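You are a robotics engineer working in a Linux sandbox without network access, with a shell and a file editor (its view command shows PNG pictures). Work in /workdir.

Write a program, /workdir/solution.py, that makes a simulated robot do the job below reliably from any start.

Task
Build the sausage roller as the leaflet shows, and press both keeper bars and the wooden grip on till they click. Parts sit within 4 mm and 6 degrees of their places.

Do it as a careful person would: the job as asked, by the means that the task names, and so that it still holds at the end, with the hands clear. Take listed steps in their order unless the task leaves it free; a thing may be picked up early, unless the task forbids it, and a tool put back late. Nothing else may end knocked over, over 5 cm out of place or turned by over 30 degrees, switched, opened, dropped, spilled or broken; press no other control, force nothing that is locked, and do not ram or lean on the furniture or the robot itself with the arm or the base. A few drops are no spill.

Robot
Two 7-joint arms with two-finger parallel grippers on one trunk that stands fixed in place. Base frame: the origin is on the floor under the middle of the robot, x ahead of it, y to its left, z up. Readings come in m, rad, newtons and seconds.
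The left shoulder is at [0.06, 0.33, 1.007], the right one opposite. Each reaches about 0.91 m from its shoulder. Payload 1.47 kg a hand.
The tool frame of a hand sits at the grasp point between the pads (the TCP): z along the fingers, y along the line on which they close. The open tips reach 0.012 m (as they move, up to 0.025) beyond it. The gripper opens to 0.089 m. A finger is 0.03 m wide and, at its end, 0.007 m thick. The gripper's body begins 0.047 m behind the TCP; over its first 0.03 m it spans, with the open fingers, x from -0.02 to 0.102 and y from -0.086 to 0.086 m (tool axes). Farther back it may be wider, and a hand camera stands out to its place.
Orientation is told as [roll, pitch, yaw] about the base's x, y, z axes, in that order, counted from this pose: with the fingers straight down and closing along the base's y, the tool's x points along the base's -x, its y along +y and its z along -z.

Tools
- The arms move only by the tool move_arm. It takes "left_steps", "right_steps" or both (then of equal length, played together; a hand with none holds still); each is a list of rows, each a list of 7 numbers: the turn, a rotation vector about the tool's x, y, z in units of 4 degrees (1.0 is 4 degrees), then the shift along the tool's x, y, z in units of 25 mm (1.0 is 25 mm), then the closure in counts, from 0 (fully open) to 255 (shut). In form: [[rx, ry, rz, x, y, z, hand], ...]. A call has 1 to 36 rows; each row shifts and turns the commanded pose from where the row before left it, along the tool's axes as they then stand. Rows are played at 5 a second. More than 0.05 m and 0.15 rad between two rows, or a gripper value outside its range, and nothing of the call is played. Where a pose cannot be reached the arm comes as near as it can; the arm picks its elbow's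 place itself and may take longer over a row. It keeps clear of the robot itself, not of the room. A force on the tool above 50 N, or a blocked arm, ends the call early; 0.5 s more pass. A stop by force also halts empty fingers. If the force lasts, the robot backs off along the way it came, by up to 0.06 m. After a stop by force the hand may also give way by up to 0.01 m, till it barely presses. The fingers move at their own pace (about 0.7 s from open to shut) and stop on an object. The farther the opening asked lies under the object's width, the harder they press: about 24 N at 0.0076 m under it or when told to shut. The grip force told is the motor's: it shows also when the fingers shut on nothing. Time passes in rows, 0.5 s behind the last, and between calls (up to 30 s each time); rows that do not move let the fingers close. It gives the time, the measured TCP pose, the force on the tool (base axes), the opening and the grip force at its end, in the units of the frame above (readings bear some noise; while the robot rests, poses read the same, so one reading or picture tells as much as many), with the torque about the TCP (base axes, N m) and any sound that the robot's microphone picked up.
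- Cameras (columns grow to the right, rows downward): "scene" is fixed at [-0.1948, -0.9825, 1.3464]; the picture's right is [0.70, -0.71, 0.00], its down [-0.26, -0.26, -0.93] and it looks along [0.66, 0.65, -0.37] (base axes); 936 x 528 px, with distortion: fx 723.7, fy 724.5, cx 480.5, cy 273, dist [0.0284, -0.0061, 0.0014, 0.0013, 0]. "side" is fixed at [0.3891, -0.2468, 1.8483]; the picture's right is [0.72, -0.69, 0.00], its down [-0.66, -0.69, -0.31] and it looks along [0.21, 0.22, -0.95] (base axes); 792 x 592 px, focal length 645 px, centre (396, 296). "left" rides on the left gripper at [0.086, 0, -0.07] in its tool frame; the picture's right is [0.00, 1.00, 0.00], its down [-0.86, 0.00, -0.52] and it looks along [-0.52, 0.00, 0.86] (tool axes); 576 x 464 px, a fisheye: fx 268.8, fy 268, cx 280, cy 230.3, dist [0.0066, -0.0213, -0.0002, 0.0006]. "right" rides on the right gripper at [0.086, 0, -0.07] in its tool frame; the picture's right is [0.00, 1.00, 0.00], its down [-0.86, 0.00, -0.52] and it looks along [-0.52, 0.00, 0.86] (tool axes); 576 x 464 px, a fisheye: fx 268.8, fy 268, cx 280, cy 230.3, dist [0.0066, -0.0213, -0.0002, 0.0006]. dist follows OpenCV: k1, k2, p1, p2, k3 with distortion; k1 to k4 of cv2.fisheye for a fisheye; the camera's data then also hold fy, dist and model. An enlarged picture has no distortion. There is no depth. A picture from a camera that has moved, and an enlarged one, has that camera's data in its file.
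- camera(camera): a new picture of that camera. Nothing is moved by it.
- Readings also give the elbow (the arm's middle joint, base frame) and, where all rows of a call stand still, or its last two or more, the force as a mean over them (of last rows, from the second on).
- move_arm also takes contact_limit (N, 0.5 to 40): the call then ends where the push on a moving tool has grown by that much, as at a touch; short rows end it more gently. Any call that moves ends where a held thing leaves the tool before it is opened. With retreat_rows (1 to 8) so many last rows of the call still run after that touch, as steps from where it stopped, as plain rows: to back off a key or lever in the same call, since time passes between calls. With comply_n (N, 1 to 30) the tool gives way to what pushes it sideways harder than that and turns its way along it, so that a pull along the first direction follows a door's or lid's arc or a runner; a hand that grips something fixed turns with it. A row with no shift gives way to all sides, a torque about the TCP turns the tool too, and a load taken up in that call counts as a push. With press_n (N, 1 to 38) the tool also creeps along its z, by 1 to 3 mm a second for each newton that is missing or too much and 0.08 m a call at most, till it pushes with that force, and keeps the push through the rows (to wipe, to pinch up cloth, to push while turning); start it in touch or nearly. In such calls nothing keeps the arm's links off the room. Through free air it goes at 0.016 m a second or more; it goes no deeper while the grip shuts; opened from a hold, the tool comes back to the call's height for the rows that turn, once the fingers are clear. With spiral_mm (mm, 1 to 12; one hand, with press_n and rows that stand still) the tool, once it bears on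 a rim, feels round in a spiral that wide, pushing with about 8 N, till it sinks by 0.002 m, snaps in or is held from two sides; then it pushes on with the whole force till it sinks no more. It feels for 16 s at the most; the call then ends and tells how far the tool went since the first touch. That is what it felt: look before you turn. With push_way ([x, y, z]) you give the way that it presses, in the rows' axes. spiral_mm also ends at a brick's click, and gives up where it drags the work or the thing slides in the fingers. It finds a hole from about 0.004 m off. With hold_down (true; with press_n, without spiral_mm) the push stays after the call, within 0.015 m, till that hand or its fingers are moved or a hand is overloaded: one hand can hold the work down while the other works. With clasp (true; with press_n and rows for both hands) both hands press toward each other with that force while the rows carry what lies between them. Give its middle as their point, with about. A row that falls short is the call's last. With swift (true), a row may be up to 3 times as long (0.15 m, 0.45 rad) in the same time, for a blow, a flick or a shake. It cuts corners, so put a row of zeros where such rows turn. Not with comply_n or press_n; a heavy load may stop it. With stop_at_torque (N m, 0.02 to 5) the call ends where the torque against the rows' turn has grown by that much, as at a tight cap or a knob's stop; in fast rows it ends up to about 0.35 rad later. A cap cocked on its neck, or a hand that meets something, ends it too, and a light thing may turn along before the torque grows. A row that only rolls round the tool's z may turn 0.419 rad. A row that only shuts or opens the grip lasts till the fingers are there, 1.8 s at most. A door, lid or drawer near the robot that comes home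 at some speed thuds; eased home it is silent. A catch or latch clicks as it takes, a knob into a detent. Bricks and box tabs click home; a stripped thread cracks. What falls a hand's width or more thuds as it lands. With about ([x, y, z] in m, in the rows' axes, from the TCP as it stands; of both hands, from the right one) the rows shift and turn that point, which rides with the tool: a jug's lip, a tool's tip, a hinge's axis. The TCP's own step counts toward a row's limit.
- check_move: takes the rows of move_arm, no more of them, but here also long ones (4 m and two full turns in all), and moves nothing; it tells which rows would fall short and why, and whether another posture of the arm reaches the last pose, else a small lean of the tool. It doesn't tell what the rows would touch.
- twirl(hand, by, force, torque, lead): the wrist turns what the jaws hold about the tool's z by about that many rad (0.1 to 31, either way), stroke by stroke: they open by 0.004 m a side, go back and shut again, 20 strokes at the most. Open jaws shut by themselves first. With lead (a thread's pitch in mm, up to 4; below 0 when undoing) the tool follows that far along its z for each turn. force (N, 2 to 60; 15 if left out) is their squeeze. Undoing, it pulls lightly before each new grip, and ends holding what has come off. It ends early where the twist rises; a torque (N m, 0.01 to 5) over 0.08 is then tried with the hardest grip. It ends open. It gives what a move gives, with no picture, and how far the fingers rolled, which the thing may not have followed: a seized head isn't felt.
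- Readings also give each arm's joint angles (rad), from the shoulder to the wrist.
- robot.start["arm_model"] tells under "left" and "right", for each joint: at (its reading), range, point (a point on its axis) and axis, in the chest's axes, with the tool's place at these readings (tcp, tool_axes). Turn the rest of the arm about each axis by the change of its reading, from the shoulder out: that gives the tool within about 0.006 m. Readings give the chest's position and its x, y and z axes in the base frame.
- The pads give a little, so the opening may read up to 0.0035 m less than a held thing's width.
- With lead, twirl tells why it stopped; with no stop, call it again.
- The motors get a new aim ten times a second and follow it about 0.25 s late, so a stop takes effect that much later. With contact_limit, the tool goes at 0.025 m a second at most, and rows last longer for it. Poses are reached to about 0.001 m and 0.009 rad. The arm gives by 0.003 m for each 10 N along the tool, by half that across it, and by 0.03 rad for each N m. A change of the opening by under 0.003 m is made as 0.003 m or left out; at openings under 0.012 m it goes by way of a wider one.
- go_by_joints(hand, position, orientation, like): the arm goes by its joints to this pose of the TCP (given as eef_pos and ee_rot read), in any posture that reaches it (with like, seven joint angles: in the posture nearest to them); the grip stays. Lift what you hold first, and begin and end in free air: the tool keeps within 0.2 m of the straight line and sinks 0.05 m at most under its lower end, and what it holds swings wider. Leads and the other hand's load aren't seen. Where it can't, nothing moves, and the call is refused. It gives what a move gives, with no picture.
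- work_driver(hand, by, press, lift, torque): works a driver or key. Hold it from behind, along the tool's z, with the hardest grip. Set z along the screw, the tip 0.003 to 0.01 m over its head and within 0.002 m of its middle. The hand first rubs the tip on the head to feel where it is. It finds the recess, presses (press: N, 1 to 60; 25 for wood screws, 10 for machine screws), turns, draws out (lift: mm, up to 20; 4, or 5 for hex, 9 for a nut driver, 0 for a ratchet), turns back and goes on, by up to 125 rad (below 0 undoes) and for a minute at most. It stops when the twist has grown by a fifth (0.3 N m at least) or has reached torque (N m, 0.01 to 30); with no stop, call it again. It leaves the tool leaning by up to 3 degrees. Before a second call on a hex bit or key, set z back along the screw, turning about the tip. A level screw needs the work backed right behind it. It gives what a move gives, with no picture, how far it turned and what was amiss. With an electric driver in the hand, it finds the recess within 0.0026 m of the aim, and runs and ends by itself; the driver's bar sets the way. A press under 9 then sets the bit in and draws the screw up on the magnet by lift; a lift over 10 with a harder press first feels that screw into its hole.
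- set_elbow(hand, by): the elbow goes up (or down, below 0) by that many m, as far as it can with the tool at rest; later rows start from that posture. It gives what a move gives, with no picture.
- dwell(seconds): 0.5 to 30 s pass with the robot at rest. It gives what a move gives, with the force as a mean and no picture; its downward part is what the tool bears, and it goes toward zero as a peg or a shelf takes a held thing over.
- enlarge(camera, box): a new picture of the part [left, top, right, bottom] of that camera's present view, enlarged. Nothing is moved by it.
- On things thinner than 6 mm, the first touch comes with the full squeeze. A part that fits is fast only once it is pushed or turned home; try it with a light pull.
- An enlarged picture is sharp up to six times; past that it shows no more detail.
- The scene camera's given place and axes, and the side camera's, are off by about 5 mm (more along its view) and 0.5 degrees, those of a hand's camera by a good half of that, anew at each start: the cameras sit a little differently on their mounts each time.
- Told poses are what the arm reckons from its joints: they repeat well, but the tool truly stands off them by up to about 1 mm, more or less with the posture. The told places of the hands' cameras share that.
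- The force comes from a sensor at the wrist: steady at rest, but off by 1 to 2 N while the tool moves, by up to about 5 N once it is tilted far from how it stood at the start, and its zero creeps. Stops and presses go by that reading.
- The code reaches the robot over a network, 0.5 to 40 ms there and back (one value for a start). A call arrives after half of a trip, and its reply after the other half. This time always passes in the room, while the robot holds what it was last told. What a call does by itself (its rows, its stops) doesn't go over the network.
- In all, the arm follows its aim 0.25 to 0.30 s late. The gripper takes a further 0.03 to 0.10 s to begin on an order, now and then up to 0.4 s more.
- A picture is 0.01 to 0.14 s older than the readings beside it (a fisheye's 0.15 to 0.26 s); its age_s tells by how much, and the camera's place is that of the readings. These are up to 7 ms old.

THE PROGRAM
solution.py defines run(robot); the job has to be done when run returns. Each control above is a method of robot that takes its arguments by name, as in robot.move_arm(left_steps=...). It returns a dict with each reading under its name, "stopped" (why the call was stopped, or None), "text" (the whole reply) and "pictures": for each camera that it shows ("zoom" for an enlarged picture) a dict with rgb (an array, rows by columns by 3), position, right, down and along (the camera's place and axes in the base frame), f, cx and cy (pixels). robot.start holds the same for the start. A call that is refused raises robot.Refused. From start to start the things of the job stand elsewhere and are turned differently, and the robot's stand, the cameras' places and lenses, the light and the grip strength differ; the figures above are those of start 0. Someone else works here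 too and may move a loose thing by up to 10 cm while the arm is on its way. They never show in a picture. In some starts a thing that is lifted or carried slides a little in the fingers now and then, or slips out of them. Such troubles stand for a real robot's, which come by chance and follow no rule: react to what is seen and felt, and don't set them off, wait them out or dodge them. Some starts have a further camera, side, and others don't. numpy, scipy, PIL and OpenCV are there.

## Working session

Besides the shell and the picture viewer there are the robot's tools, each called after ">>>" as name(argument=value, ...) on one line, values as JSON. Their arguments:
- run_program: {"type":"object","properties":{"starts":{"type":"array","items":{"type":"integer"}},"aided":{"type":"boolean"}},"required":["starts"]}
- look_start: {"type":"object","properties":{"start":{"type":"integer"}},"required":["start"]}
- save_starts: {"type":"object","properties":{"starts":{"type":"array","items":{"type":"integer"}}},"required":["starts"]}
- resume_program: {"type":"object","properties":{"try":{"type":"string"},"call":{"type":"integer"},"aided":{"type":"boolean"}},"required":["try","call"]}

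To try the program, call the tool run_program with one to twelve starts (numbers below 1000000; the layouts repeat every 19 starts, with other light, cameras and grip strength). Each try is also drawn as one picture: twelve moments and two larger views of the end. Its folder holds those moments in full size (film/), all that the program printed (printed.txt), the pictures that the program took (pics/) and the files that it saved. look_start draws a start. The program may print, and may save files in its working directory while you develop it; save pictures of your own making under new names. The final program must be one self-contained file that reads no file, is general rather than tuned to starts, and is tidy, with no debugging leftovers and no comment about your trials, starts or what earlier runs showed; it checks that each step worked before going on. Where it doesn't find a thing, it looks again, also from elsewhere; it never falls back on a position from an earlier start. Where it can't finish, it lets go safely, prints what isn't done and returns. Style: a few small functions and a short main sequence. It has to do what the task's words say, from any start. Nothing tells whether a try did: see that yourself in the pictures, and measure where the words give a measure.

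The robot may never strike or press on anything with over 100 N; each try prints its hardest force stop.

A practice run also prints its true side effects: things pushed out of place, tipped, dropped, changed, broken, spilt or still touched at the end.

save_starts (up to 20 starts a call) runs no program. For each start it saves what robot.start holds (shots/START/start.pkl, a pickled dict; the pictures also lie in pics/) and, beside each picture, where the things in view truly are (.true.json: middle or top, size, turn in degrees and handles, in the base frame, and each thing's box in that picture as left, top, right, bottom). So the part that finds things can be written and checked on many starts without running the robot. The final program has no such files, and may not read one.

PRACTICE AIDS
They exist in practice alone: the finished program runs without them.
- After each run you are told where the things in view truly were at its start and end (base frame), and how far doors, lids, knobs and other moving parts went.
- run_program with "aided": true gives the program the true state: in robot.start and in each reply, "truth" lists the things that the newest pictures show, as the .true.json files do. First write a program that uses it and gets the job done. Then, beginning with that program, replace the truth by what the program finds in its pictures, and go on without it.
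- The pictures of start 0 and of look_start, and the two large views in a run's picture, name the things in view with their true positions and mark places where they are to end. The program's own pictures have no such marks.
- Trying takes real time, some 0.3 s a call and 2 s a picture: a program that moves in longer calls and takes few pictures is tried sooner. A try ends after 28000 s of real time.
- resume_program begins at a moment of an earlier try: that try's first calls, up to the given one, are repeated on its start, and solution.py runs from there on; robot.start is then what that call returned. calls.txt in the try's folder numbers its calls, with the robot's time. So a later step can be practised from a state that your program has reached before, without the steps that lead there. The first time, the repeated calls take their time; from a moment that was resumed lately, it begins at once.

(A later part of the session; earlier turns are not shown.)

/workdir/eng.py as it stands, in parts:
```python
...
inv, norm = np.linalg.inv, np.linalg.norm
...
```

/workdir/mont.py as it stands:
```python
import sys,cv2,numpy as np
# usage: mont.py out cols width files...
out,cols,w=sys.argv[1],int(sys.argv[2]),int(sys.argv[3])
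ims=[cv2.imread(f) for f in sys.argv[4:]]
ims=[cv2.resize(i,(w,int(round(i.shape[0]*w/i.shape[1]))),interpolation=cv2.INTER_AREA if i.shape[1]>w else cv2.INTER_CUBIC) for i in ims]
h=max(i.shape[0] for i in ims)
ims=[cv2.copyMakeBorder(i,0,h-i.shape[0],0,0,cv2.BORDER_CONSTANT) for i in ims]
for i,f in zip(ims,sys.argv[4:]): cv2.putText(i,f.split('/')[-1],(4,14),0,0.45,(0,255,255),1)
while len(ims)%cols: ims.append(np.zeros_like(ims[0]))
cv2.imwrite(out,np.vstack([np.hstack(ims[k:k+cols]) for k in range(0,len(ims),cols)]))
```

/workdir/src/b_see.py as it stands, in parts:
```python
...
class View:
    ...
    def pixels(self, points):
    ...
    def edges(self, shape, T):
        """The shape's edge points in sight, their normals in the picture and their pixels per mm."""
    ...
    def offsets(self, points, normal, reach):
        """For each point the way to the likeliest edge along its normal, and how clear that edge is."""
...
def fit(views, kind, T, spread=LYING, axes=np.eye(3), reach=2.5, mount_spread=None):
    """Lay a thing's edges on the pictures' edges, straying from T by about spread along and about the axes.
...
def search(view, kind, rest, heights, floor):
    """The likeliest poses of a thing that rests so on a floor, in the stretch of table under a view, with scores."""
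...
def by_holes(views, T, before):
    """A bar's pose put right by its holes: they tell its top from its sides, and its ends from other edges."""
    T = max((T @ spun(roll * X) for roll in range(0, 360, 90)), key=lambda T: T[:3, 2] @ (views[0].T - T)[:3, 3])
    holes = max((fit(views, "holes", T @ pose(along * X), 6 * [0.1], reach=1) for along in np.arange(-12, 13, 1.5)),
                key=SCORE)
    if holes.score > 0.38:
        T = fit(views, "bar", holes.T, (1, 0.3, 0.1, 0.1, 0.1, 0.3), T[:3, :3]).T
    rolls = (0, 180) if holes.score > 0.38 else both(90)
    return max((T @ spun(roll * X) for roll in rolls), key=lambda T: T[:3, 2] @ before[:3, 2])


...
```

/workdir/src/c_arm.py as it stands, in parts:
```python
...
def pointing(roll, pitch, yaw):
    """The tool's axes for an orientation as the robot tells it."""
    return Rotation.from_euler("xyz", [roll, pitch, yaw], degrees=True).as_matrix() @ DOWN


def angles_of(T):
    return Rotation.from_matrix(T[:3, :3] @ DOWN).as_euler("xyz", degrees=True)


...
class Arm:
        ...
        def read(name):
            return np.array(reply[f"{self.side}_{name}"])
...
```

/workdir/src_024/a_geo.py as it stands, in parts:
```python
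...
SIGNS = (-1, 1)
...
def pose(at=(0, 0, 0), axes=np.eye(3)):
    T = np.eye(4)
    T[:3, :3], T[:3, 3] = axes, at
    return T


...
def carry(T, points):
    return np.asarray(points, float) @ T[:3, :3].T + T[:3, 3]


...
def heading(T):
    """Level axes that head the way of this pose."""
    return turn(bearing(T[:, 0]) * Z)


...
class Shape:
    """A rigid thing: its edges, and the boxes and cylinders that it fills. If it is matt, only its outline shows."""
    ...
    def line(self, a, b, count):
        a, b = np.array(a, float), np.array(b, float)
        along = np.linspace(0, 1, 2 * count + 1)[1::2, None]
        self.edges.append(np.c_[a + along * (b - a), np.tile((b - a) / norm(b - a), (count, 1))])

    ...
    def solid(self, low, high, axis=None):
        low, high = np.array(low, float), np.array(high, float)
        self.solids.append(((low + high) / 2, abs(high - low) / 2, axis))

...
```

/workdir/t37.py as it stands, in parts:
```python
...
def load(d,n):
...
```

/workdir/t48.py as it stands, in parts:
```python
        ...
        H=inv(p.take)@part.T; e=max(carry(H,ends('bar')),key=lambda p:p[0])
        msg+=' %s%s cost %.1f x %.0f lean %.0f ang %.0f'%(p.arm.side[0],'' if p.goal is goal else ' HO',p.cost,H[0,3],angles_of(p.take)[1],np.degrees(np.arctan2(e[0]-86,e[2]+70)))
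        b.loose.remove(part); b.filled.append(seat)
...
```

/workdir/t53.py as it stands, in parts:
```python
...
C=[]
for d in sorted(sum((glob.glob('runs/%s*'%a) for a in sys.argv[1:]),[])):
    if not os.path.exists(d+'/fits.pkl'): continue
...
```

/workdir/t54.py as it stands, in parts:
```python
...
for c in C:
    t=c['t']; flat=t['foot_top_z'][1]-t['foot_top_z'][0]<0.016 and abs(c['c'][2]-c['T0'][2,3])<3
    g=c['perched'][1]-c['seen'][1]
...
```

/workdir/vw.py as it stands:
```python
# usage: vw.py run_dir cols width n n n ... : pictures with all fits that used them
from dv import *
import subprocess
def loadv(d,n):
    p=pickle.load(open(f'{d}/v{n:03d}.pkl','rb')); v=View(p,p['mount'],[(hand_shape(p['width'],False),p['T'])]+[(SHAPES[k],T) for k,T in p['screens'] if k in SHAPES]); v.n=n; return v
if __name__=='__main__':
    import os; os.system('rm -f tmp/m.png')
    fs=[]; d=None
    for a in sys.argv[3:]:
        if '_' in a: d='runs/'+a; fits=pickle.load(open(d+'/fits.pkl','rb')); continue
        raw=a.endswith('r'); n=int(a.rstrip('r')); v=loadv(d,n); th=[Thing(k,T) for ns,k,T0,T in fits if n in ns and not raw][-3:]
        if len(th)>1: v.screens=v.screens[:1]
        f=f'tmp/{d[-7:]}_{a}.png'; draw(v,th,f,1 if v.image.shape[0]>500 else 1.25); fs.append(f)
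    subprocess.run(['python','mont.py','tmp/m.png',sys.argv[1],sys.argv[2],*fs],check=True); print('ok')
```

```bash
cd /workdir && export OMP_NUM_THREADS=1; python sm.py 026_start67; python t43.py bar 026; awk '/ALIGN bar/{f=1} f' runs/026_start67/log.txt | grep 'spira\|short\|ALIGN\|TROUBLE\|IS_SEAT\|astray\|PRESS\|LET_GO' | sed 's/push_\[[^]]*\]//; s/the commanded pose is now the measured one//g; s/q[-0-9,]* //' | cut -c1-260 | head -90
```

```text
  #45 LOOSE 0 10 roller(620,-357,754|0,0,91)0.57
   SLIDE frame(709,-60,740|0,0,172) #51
   PICK frame(709,-60,740|0,0,172) #51 T(685,-57,767|y172 t0)
  #82 LOOSE 0 10
   PICK rail(686,366,764|0,0,2) #88 T(688,367,764|y3 t0)
   HAND_OVER #95
   PICK rail(639,201,848|0,0,-90) #101 T(640,200,848|y-90 t0)
   HAND_OVER #317
#438 a bar does not go into its seat
   SET_DOWN #440
  #465 LOOSE 7 3 bar(710,-277,766|-1,5,1)0.88P
   PICK bar(710,-277,766|-1,5,1) #467 T(712,-274,751|y90 t0)
   PRESS_HOME bar(770,-49,791|0,0,-93) #495
#498 a bar stands too high to be pressed
  #537 LOOSE 7 3 bar(768,-48,796|-5,-2,87)0.90P
   PICK bar(768,-48,796|-5,-2,87) #537 T(769,-48,797|y177 t2)
   PRESS_HOME bar(770,-49,791|0,0,-93) #567
#570 a bar stands too high to be pressed
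  #606 LOOSE 7 3 bar(767,-48,796|-5,-1,87)0.91P
   PICK bar(767,-48,796|-5,-1,87) #606 T(768,-48,797|y178 t2)
   PRESS_HOME bar(773,-44,790|0,0,-92) #681
#697 the left arm did not arrive (stopped in row 4 (left hand): the held thing left the tool; the commanded
  #708 LOOSE 8 2
   PICK bar(687,229,751|0,0,2) #711 T(688,230,751|y-87 t0)
   PRESS_HOME bar(608,-34,791|0,0,-92) #739
   PRESS_HOME grip(560,-33,777|138,-90,38) #766
bar
   026_67 340 15 lean 35 x 17 part [ 6.7 -0.8 -4.7] frame [-1.2 -0.1 -0. ] rel [ 7.8 -0.7 -4.7]
   026_67 478 2 lean 35 x -1 part [ 3.4 -0.3 -4. ] frame [-1.2 -0.3  0.2] rel [ 4.6  0.  -4.1]
   026_67 549 2 lean 35 x 14 part [ 5.1 -0.6 -4.6] frame [-0.8 -0.1  0. ] rel [ 5.9 -0.6 -4.6]
   026_67 618 8 lean 35 x 13 part [ 5.4 -0.5 -4.9] frame [-1.3 -0.2  0.1] rel [ 6.7 -0.4 -5. ]
   026_67 722 2 lean 35 x 11 part [-0.3 -0.7 -2.6] frame [-0.1 -0.2  0.5] rel [-0.1 -0.5 -3.1]
  mean [ 4.06 -0.59 -4.14 -0.92 -0.16  0.15] rel [ 4.98 -0.42 -4.29] sd [2.77 0.25 0.66]
ALIGN bar #339
    astray 3.7 13.8
    astray 2.0 -0.4
    astray 0.8 0.5
    short 5.0
  #358 t651 r n8 (763.7,-113.1,817.0|0.4,37.3,-94.0) w14.1 F[-1.   2.3  7.6] press10  spira8  {'the right tool went since the first touch': [0.0038, -0.0072, -0.0051]} the right tool went since the first touch: [0.0038, -0.0072, -0.0051]
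ALIGN bar #361
    astray 7.0 16.1
    astray 0.4 4.2
    short 5.2
  #370 t677 r n8 (759.9,-115.5,815.4|0.5,39.7,-96.5) w14.1 F[1.7 0.7 7.2] press10  spira8  {'the right tool went since the first touch': [-0.001, -0.0117, -0.0043]} the right tool went since the first touch: [-0.001, -0.0117, -0.0043]
ALIGN bar #373
    astray 6.5 13.9
    astray 0.7 1.7
    short 6.2
  #383 t704 r n8 (769.5,-108.3,813.3|-0.4,44.7,-93.6) w14.1 F[-0.9  0.3  6.9] press10  spira8  {'the right tool went since the first touch': [0.0076, -0.0029, -0.004]} the right tool went since the first touch: [0.0076, -0.0029, -0.004]
ALIGN bar #386
    astray 8.0 12.4
    astray 1.8 0.9
    astray 1.0 6.5
    short 7.2
  #400 t732 r n8 (769.2,-112.8,812.0|-0.5,48.9,-94.9) w14.1 F[ 0.6 -0.1  4.9] press10  spira8  {'the right tool went since the first touch': [0.0054, -0.0106, -0.0036]} the right tool went since the first touch: [0.0054, -0.0106, -0.0036]
ALIGN bar #403
    astray 5.0 8.2
    astray 0.9 4.0
    short 4.8
  #415 t760 r n8 (761.3,-113.9,810.4|0.6,53.0,-95.3) w14.1 F[-1.4 -5.6  6.9] press10  spira8  {'the right tool went since the first touch': [-0.0022, -0.0081, -0.0028]} the right tool went since the first touch: [-0.0022, -0.0081, -0.0028]
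ALIGN bar #418
    astray 18.0 12.3
    astray 1.8 0.1
    astray 1.1 3.1
    short 5.9
  #435 t792 r n8 (771.8,-105.1,808.9|0.5,56.6,-92.3) w14.1 F[-2.3 -0.1  8.1] press10  spira8  {'the right tool went since the first touch': [0.003, -0.0108, -0.0037]} the right tool went since the first touch: [0.003, -0.0108, -0.0037]
TROUBLE a bar does not go into its seat
    short 6.2
LET_GO 19.1 #444
    short 0.1
ALIGN bar #477
    astray 4.9 13.4
    astray 0.4 -1.6
    short 6.8
  #487 t889 r n8 (768.4,-64.7,819.3|0.2,38.6,-92.7) w14.1 F[-1.3  0.2  2.1] press10  spira8 stopped in row 8 (right hand): it sank and bears again, or is held from two sides;  {'the right tool went since the first touch': [-0.001, 0.0036, -0.0057]} the right t
IS_SEATED bar #487
    astray 4.4 4.7
LET_GO 22 #490
IS_SEATED bar #492
    astray 5.3 3.7
PRESS_HOME bar(770.7,-49.3,791.2|-0.0,0.1,-93.2) #495
    short 5.6
TROUBLE a bar stands too high to be pressed
LET_GO 8.0 #500
    short -0.1
ALIGN bar #548
    astray 2.6 18.0
    astray 1.0 1.7
    short 5.3
  #559 t1004 r n8 (766.7,-74.2,809.4|0.9,36.8,-91.8) w14.1 F[0.1 0.4 1.7] press10  spira8 stopped in row 8 (right hand): it sank and bears again, or is held from two sides;  {'the right tool went since the first touch': [-0.0019, 0.0049, -0.0053]} the right to
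IS_SEATED bar #559
    astray 7.0 4.2
LET_GO 22 #562
IS_SEATED bar #564
    astray 4.7 0.8
PRESS_HOME bar(770.9,-49.1,791.2|-0.1,0.1,-93.2) #567
    short 5.5
TROUBLE a bar stands too high to be pressed
LET_GO 8.0 #572
    short 0.2
ALIGN bar #617
    astray 1.1 14.9
    astray 1.1 -0.1
    short 4.4
  #630 t1120 r n8 (773.6,-95.0,811.7|0.0,37.0,-89.8) w14.1 F[-0.4 -0.3  2. ] press10  spira8 stopped in row 8 (right hand): it sank and bears again, or is held from two sides;  {'the right tool went since the first touch': [0.005, -0.0106, -0.0103]} the right 
IS_SEATED bar #630
    astray 1.2 1.0
ALIGN bar #634
    astray 17.3 8.3
    astray 0.4 -0.3
    short 5.1
  #644 t1146 r n8 (767.2,-93.7,815.3|1.3,38.0,-90.2) w14.1 F[4.9 1.  6.6] press10  spira8  {'the right tool went since the first touch': [-0.0016, -0.0113, -0.0051]} the right tool went since the first touch: [-0.0016, -0.0113, -0.0051]
ALIGN bar #647
    astray 7.8 17.9
    astray 0.7 0.6
    short 5.8
  #658 t1174 r n8 (773.6,-95.3,813.8|1.0,40.3,-91.9) w14.1 F[ 1.4 -1.1  7.6] press10  spira8  {'the right tool went since the first touch': [0.0035, -0.011, -0.004]} the right tool went since the first touch: [0.0035, -0.011, -0.004]
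ALIGN bar #661
    astray 12.4 12.0
    astray 1.4 1.5
    short 4.6
  #673 t1192 r n8 (771.7,-73.2,808.0|0.4,44.8,-92.1) w14.1 F[-1.   0.1  1.3] press10  spira8 stopped in row 8 (right hand): it sank and bears again, or is held from two sides;  {'the right tool went since the first touch': [0.0001, 0.004, -0.0084]} the right t
IS_SEATED bar #673
```

```bash
cd /workdir && export OMP_NUM_THREADS=1; cat > t56.py <<'E'
# apparent width of held bar against true pose, per view, in px and mm
from vw import *
import re,os
def dense():
    s=Shape(matt=True); s.solid([-125.6,-7,-7],[125.6,7,7])
    for k in SIGNS: s.line([-125,7*k,7],[125,7*k,7],125)
    return s
D=dense()
for d in sorted(sum((glob.glob('runs/%s*'%a) for a in sys.argv[1:]),[])):
    fits=pickle.load(open(d+'/fits.pkl','rb')); last=-99
    for a,b in zip(fits,fits[1:]):
        if a[0]==b[0] and b[1]=='frame' and a[1]=='bar' and a[0][0]-last>40:
            vs=[loadv(d,n) for n in a[0]]; p=vs[0].data
            if p['width']>15 or not p['truth']: continue
            t=min((t for t in p['truth'] if 'keeper' in t['name']),key=lambda t:norm(np.array(t['centre'])*1000-a[3][:3,3])); c=np.array(t['centre'])*1000
            ext=1000*(t['foot_top_z'][1]-t['foot_top_z'][0])-14
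            if ext>2.5: continue
            last=a[0][0]; T=pose(c,heading(a[3])); T=fit(vs,'bar',T,(0.1,1,0.01,0.01,0.01,1),heading(T)).T
            row=[]
            for v in vs:
                pts,nr,sc=v.edges(D,T)
                if len(pts)<6: row.append('-'); continue
                off,cl=v.offsets(pts,nr,np.maximum(1.2*sc,2)); q=carry(inv(T),pts)
                outw=np.sign(((v.pixels(carry(T,q*[1,1.1,1]))-v.pixels(pts))*nr).sum(1)); off=off*outw
                m=[np.median(off[(q[:,1]*k>0)&(cl>0.2)]) if ((q[:,1]*k>0)&(cl>0.2)).sum()>2 else np.nan for k in SIGNS]
                row.append('%5.2fpx %5.2fmm (%.1f)'%(np.mean(m),np.mean(m)/np.median(sc),np.median(sc)))
            print(d[5:].replace('start',''),last,'lean %.0f'%angles_of(p['T'])[1],'dz %.1f'%(a[3][2,3]-c[2]),'|',' | '.join(row))
E
python t56.py 026 024 021 2>/dev/null
```

```text
021_10 1105 lean 25 dz -2.6 | -0.15px -0.07mm (2.2) | -1.58px -0.26mm (6.2) | -0.61px -0.11mm (5.8)
021_16 325 lean 25 dz -3.2 | -0.44px -0.19mm (2.2) | -0.63px -0.11mm (5.9) | -1.80px -0.29mm (6.3)
021_16 450 lean 15 dz -2.6 | -0.61px -0.24mm (2.5) | -0.64px -0.10mm (6.8) | -0.62px -0.10mm (6.1)
021_16 532 lean 14 dz -1.9 | -0.32px -0.13mm (2.5) | -0.47px -0.07mm (6.7) | -0.23px -0.04mm (6.1)
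021_2 258 lean 15 dz -2.4 | -0.23px -0.09mm (2.5) | -1.18px -0.19mm (6.2) | -0.33px -0.05mm (6.3)
021_2 448 lean 15 dz -2.0 | -0.13px -0.05mm (2.5) | -0.26px -0.04mm (6.8) | -1.33px -0.22mm (5.9)
021_25 371 lean 15 dz -1.4 |  0.01px  0.01mm (2.4) | -0.66px -0.11mm (6.0) | -0.54px -0.09mm (6.1)
021_25 478 lean 15 dz -0.5 | -0.05px -0.02mm (2.4) | -0.55px -0.09mm (6.1) | -0.26px -0.04mm (6.1)
021_31 409 lean 25 dz 0.2 |  0.01px  0.00mm (2.2) | -0.03px -0.01mm (5.7) |   nanpx   nanmm (6.1)
021_31 486 lean 15 dz 0.0 |  0.04px  0.02mm (2.3) |  0.01px  0.00mm (5.9) | -0.18px -0.03mm (5.9)
021_32 675 lean 16 dz -0.2 | -0.11px -0.05mm (2.4) | -0.36px -0.05mm (6.6) | -0.78px -0.13mm (6.1)
021_32 784 lean 15 dz -1.4 |  0.01px  0.00mm (2.4) | -0.02px -0.00mm (6.2) | -1.37px -0.22mm (6.1)
021_32 853 lean 14 dz -1.5 | -0.23px -0.09mm (2.5) | -0.77px -0.12mm (6.3) | -0.72px -0.12mm (6.0)
024_48 356 lean 31 dz -3.3 | -0.21px -0.10mm (2.2) | -0.74px -0.12mm (6.3) |   nanpx   nanmm (6.1)
024_48 398 lean 35 dz -1.8 | -0.14px -0.06mm (2.1) | -1.70px -0.28mm (6.0) |   nanpx   nanmm (6.0)
024_48 474 lean 35 dz -3.2 | -0.19px -0.09mm (2.0) | -0.88px -0.16mm (5.5) | -2.00px -0.34mm (5.9)
024_48 520 lean 38 dz -4.7 | -0.33px -0.17mm (1.9) | -0.97px -0.17mm (5.8) | -2.03px -0.34mm (5.9)
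024_48 579 lean 35 dz -4.0 | -0.29px -0.15mm (2.0) | -1.28px -0.23mm (5.6) | -1.97px -0.33mm (6.0)
024_48 625 lean 37 dz -3.7 | -0.31px -0.16mm (2.0) |   nanpx   nanmm (5.7) | -1.93px -0.32mm (6.0)
024_48 747 lean 37 dz -2.6 | -0.07px -0.03mm (2.0) | -1.19px -0.20mm (5.9) | -1.67px -0.29mm (5.7)
024_48 797 lean 41 dz -1.8 | -0.14px -0.08mm (1.9) |   nanpx   nanmm (5.8) | -1.77px -0.29mm (6.1)
024_48 902 lean 25 dz -1.4 | -0.27px -0.12mm (2.2) | -1.18px -0.19mm (6.2) | -0.66px -0.11mm (5.8)
024_49 299 lean 25 dz -0.8 |  0.01px  0.00mm (2.2) | -0.38px -0.07mm (5.8) |   nanpx   nanmm (6.1)
024_49 343 lean 24 dz -1.4 | -0.09px -0.04mm (2.2) | -0.30px -0.05mm (5.8) |   nanpx   nanmm (6.1)
024_53 287 lean 25 dz -2.3 | -0.02px -0.01mm (2.1) | -1.17px -0.19mm (6.1) | -0.30px -0.05mm (5.7)
024_53 332 lean 25 dz 0.5 | -0.04px -0.02mm (2.1) |  0.24px  0.04mm (6.1) | -0.52px -0.09mm (5.7)
024_58 329 lean 25 dz -2.5 | -0.10px -0.04mm (2.2) | -0.11px -0.02mm (6.0) |   nanpx   nanmm (6.6)
024_58 378 lean 16 dz -5.1 | -0.20px -0.08mm (2.5) | -0.60px -0.10mm (5.9) |   nanpx   nanmm (6.5)
024_58 425 lean 25 dz 1.0 |  0.03px  0.02mm (2.1) |  0.19px  0.03mm (6.1) | -0.60px -0.10mm (5.7)
024_58 468 lean 30 dz -2.3 | -0.37px -0.18mm (2.1) | -0.83px -0.13mm (6.1) | -0.70px -0.12mm (5.8)
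024_58 545 lean 21 dz -0.6 | -0.06px -0.02mm (2.3) | -2.01px -0.30mm (6.7) | -0.14px -0.02mm (6.5)
024_58 636 lean 25 dz -1.2 | -0.28px -0.12mm (2.2) |  1.86px  0.27mm (7.0) | -0.48px -0.07mm (6.7)
026_67 340 lean 35 dz -2.9 | -0.54px -0.26mm (2.0) | -1.80px -0.31mm (5.8) |   nanpx   nanmm (5.9)
026_67 395 lean 47 dz -3.2 | -0.30px -0.16mm (1.9) | -2.28px -0.35mm (6.6) |   nanpx   nanmm (5.9)
026_67 553 lean 36 dz -3.8 | -0.23px -0.11mm (2.2) |   nanpx   nanmm (6.2) | -1.46px -0.25mm (5.9)
026_67 631 lean 37 dz 0.3 | -0.23px -0.11mm (2.1) | -1.22px -0.22mm (5.6) | -1.94px -0.33mm (5.8)
```

```bash
cd /workdir && export OMP_NUM_THREADS=1; cat > t57.py <<'E'
# after a bar landed on top of its pegs: along error by ray/plane against the free fit
from vw import *
import re,os
for d in sorted(sum((glob.glob('runs/%s*'%a) for a in sys.argv[1:]),[])):
    if not os.path.exists(d+'/fits.pkl'): continue
    fits=pickle.load(open(d+'/fits.pkl','rb')); L=open(d+'/log.txt').read().split('\n'); kind=None; row=[]
    for i,l in enumerate(L[:-4]):
        if l.startswith('ALIGN'): kind=l.split()[1]
        if kind=='bar' and l.startswith('    short') and 'TOUCH' in L[i-1] and L[i+2].startswith('ALIGN bar'):
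            v=[float(x) for x in re.split('[,|]',re.search(r'\((.*?)\)',L[i-1])[1])]; Tt=pose(v[:3],pointing(*v[3:]))
            n=int(L[i+2].split('#')[1])+1; fs=[f for f in fits if f[0][0]==n]; bar=[f for f in fs if f[1]=='bar'][-1][3]; fr=[f for f in fs if f[1]=='frame'][-1][3]
            vw_=loadv(d,n); p=vw_.data; H=p['T']; back=Tt@inv(H); eye=(back@vw_.T)[:3,3]; b=back@bar
            tip=np.array([125.6*np.sign((inv(H)@bar)[0,0]),0,7]); ray=carry(b,tip)-eye; spot=eye+ray*(fr[2,3]+68-eye[2])/ray[2]
            new=inv(back)@pose(spot,heading(b))@pose(-tip)
            t=min((t for t in p['truth'] if 'keeper' in t['name']),key=lambda t:norm(np.array(t['centre'])*1000-bar[:3,3])); c=np.array(t['centre'])*1000
            f=np.array([t for t in p['truth'] if 'frame' in t['name']][0]['centre'])*1000-25.5*fr[:3,0]-27*Z; ef=(fr[:3,3]-f)@heading(H)
            e0,e1=((T[:3,3]-c)@heading(H)-ef for T in(bar,new))
            row.append('%d:%.1f/%.1f>%.1f/%.1f(e%.0f)'%(n,e0[0],e0[2],e1[0],e1[2],1000*(t['foot_top_z'][1]-t['foot_top_z'][0])-14))
    if row: print(d[5:],*row)
E
python t57.py 024 021 020_start10
```

```text
020_start10 1060:-6.2/-3.1>-14.2/0.7(e1) 1081:-4.8/-3.4>-13.0/-0.1(e-0) 1094:-1.4/-3.5>-7.0/-0.5(e1) 1117:7.5/-4.1>-2.2/0.0(e1) 1132:8.1/-4.0>-1.7/-0.5(e-0)
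021_start10 1114:-0.9/-1.0>-2.5/1.9(e-0) 1124:-0.9/-1.6>-1.7/-0.5(e1)
021_start2 270:-0.3/-3.1>-1.4/0.7(e-0) 284:-0.1/-2.5>-0.6/0.1(e2)
021_start31 432:1.1/0.4>-5.4/8.1(e3) 497:-0.9/-0.8>-1.2/-0.0(e2) 512:-1.1/-0.2>-1.2/0.4(e3)
021_start32 675:-4.3/-0.3>-4.4/0.3(e1) 686:-3.1/-1.0>-3.6/-0.5(e1) 794:-0.8/-0.7>-1.3/1.9(e2) 808:-1.1/-2.9>-0.8/-0.3(e2)
024_start48 356:5.4/-4.0>-0.1/-0.3(e1) 365:6.4/-1.7>0.3/0.0(e-0) 383:6.6/-4.0>0.2/0.3(e1) 398:6.2/-2.4>-0.0/0.2(e1) 408:5.7/-3.9>-0.0/-0.2(e-0) 490:7.7/-4.1>0.7/-0.6(e1) 500:7.7/-3.9>0.7/-0.2(e1) 510:7.5/-3.9>0.3/-0.2(e-0) 520:8.0/-4.9>0.1/-0.4(e1) 530:7.2/-4.2>-1.4/0.1(e1) 596:8.8/-2.3>0.6/0.5(e1) 609:7.2/-4.8>-0.6/-0.3(e1) 625:7.9/-3.9>0.5/-0.4(e1) 635:7.4/-2.9>-0.1/-0.4(e1) 645:7.3/-3.2>-1.3/0.7(e1) 747:5.7/-3.0>-0.2/0.3(e1) 756:6.2/-3.0>0.3/0.1(e-0) 769:6.6/-3.5>0.2/-0.2(e-0) 785:7.2/-3.9>0.1/0.0(e-0) 797:7.1/-2.0>0.6/0.1(e-0) 913:1.3/-1.4>-1.6/1.9(e-0) 925:1.8/-3.8>-0.5/0.2(e-0)
024_start58 339:-0.4/-2.9>0.6/-0.3(e-0) 350:-0.2/-3.9>-0.4/0.1(e1) 359:-0.4/-4.8>-0.7/-0.1(e-0) 369:-0.2/-4.8>-0.8/0.4(e1) 378:-0.5/-5.5>-1.0/-0.5(e1) 436:0.6/4.8>-0.5/5.2(e9) 455:-0.0/-0.6>-0.9/0.1(e-0) 643:0.5/-2.2>-0.3/-0.1(e2)
```

```bash
cd /workdir && export OMP_NUM_THREADS=1; sed -i 's/holes.T, (1, 0.3, 0.1, 0.1, 0.1, 0.3)/holes.T, (1, 0.3, 0.05, 0.1, 0.02, 0.3)/' src/b_see.py; python - <<'E'
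s=open('t57.py').read()
s=s.replace("            e0,e1=","""            vs=[loadv(d,k) for k in range(n,n+3)]; P=inv(back)@pose([*b[:2,3],fr[2,3]+61],heading(b)); pin=fit(vs,'bar',P,(3,1,0.05,0.1,0.02,0.7),P[:3,:3]).T; bh=by_holes(vs,pin,P)
            e2,e3=((T[:3,3]-c)@heading(H)-ef for T in(pin,bh))
            e0,e1=""")
s=s.replace("row.append('%d:%.1f/%.1f>%.1f/%.1f(e%.0f)'%(n,e0[0],e0[2],e1[0],e1[2],1000*(t['foot_top_z'][1]-t['foot_top_z'][0])-14))","row.append('%d[%.1f ray %.1f pin %.1f hol %.1f%s]'%(n,e0[0],e1[0],e2[0],e3[0],'S'*int(bh[2,2]<0.7)))")
open('t58.py','w').write(s)
E
python t58.py 024 021 020_start10; python vw.py 3 450 020_start10 1060r 1061r 1062r 021_start32 675r 676r 677r
```

```text
020_start10 1060[-6.2 ray -14.2 pin -6.2 hol -1.7] 1081[-4.8 ray -13.0 pin -6.4 hol -1.9] 1094[-1.4 ray -7.0 pin -1.9 hol -1.9] 1117[7.5 ray -2.2 pin 8.0 hol -1.8] 1132[8.1 ray -1.7 pin 8.3 hol -1.3]
021_start10 1114[-0.9 ray -2.5 pin -2.1 hol -2.1] 1124[-0.9 ray -1.7 pin -1.3 hol -1.3]
021_start2 270[-0.3 ray -1.4 pin -1.0 hol -1.0] 284[-0.1 ray -0.6 pin -0.2 hol -0.2]
021_start31 432[1.1 ray -5.4 pin -0.1 hol -5.0] 497[-0.9 ray -1.2 pin -0.8 hol -0.8] 512[-1.1 ray -1.2 pin -0.8 hol -0.8]
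021_start32 675[-4.3 ray -4.4 pin -4.3 hol -4.3S] 686[-3.1 ray -3.6 pin -3.1 hol -3.1S] 794[-0.8 ray -1.3 pin -0.9 hol -0.9] 808[-1.1 ray -0.8 pin -0.4 hol -0.4]
024_start48 356[5.4 ray -0.1 pin -0.0 hol -0.0] 365[6.4 ray 0.3 pin 6.0 hol 0.3] 383[6.6 ray 0.2 pin 0.2 hol 0.2] 398[6.2 ray -0.0 pin 0.0 hol -0.0] 408[5.7 ray -0.0 pin -0.0 hol -0.0] 490[7.7 ray 0.7 pin 10.8 hol 0.7] 500[7.7 ray 0.7 pin 12.0 hol 0.7] 510[7.5 ray 0.3 pin 8.5 hol 0.4] 520[8.0 ray 0.1 pin 7.9 hol 0.1] 530[7.2 ray -1.4 pin 8.8 hol -1.4] 596[8.8 ray 0.6 pin 10.6 hol 0.6] 609[7.2 ray -0.6 pin 8.9 hol -0.6] 625[7.9 ray 0.5 pin 8.3 hol 0.5] 635[7.4 ray -0.1 pin 8.9 hol -0.1] 645[7.3 ray -1.3 pin 9.0 hol -1.3] 747[5.7 ray -0.2 pin -0.2 hol -0.2] 756[6.2 ray 0.3 pin 0.4 hol 0.4] 769[6.6 ray 0.2 pin 0.2 hol 0.2] 785[7.2 ray 0.1 pin 0.1 hol 0.1] 797[7.1 ray 0.6 pin 0.6 hol 0.6] 913[1.3 ray -1.6 pin -1.6 hol -1.6] 925[1.8 ray -0.5 pin -0.5 hol -0.5]
024_start58 339[-0.4 ray 0.6 pin 0.6 hol 0.6S] 350[-0.2 ray -0.4 pin -0.4 hol -0.4S] 359[-0.4 ray -0.7 pin -0.7 hol -0.7S] 369[-0.2 ray -0.8 pin -0.8 hol -0.8S] 378[-0.5 ray -1.0 pin -1.0 hol -1.0S] 436[0.6 ray -0.5 pin -0.5 hol -0.5] 455[-0.0 ray -0.9 pin -0.9 hol -0.9] 643[0.5 ray -0.3 pin -0.3 hol -0.3]
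ok
```

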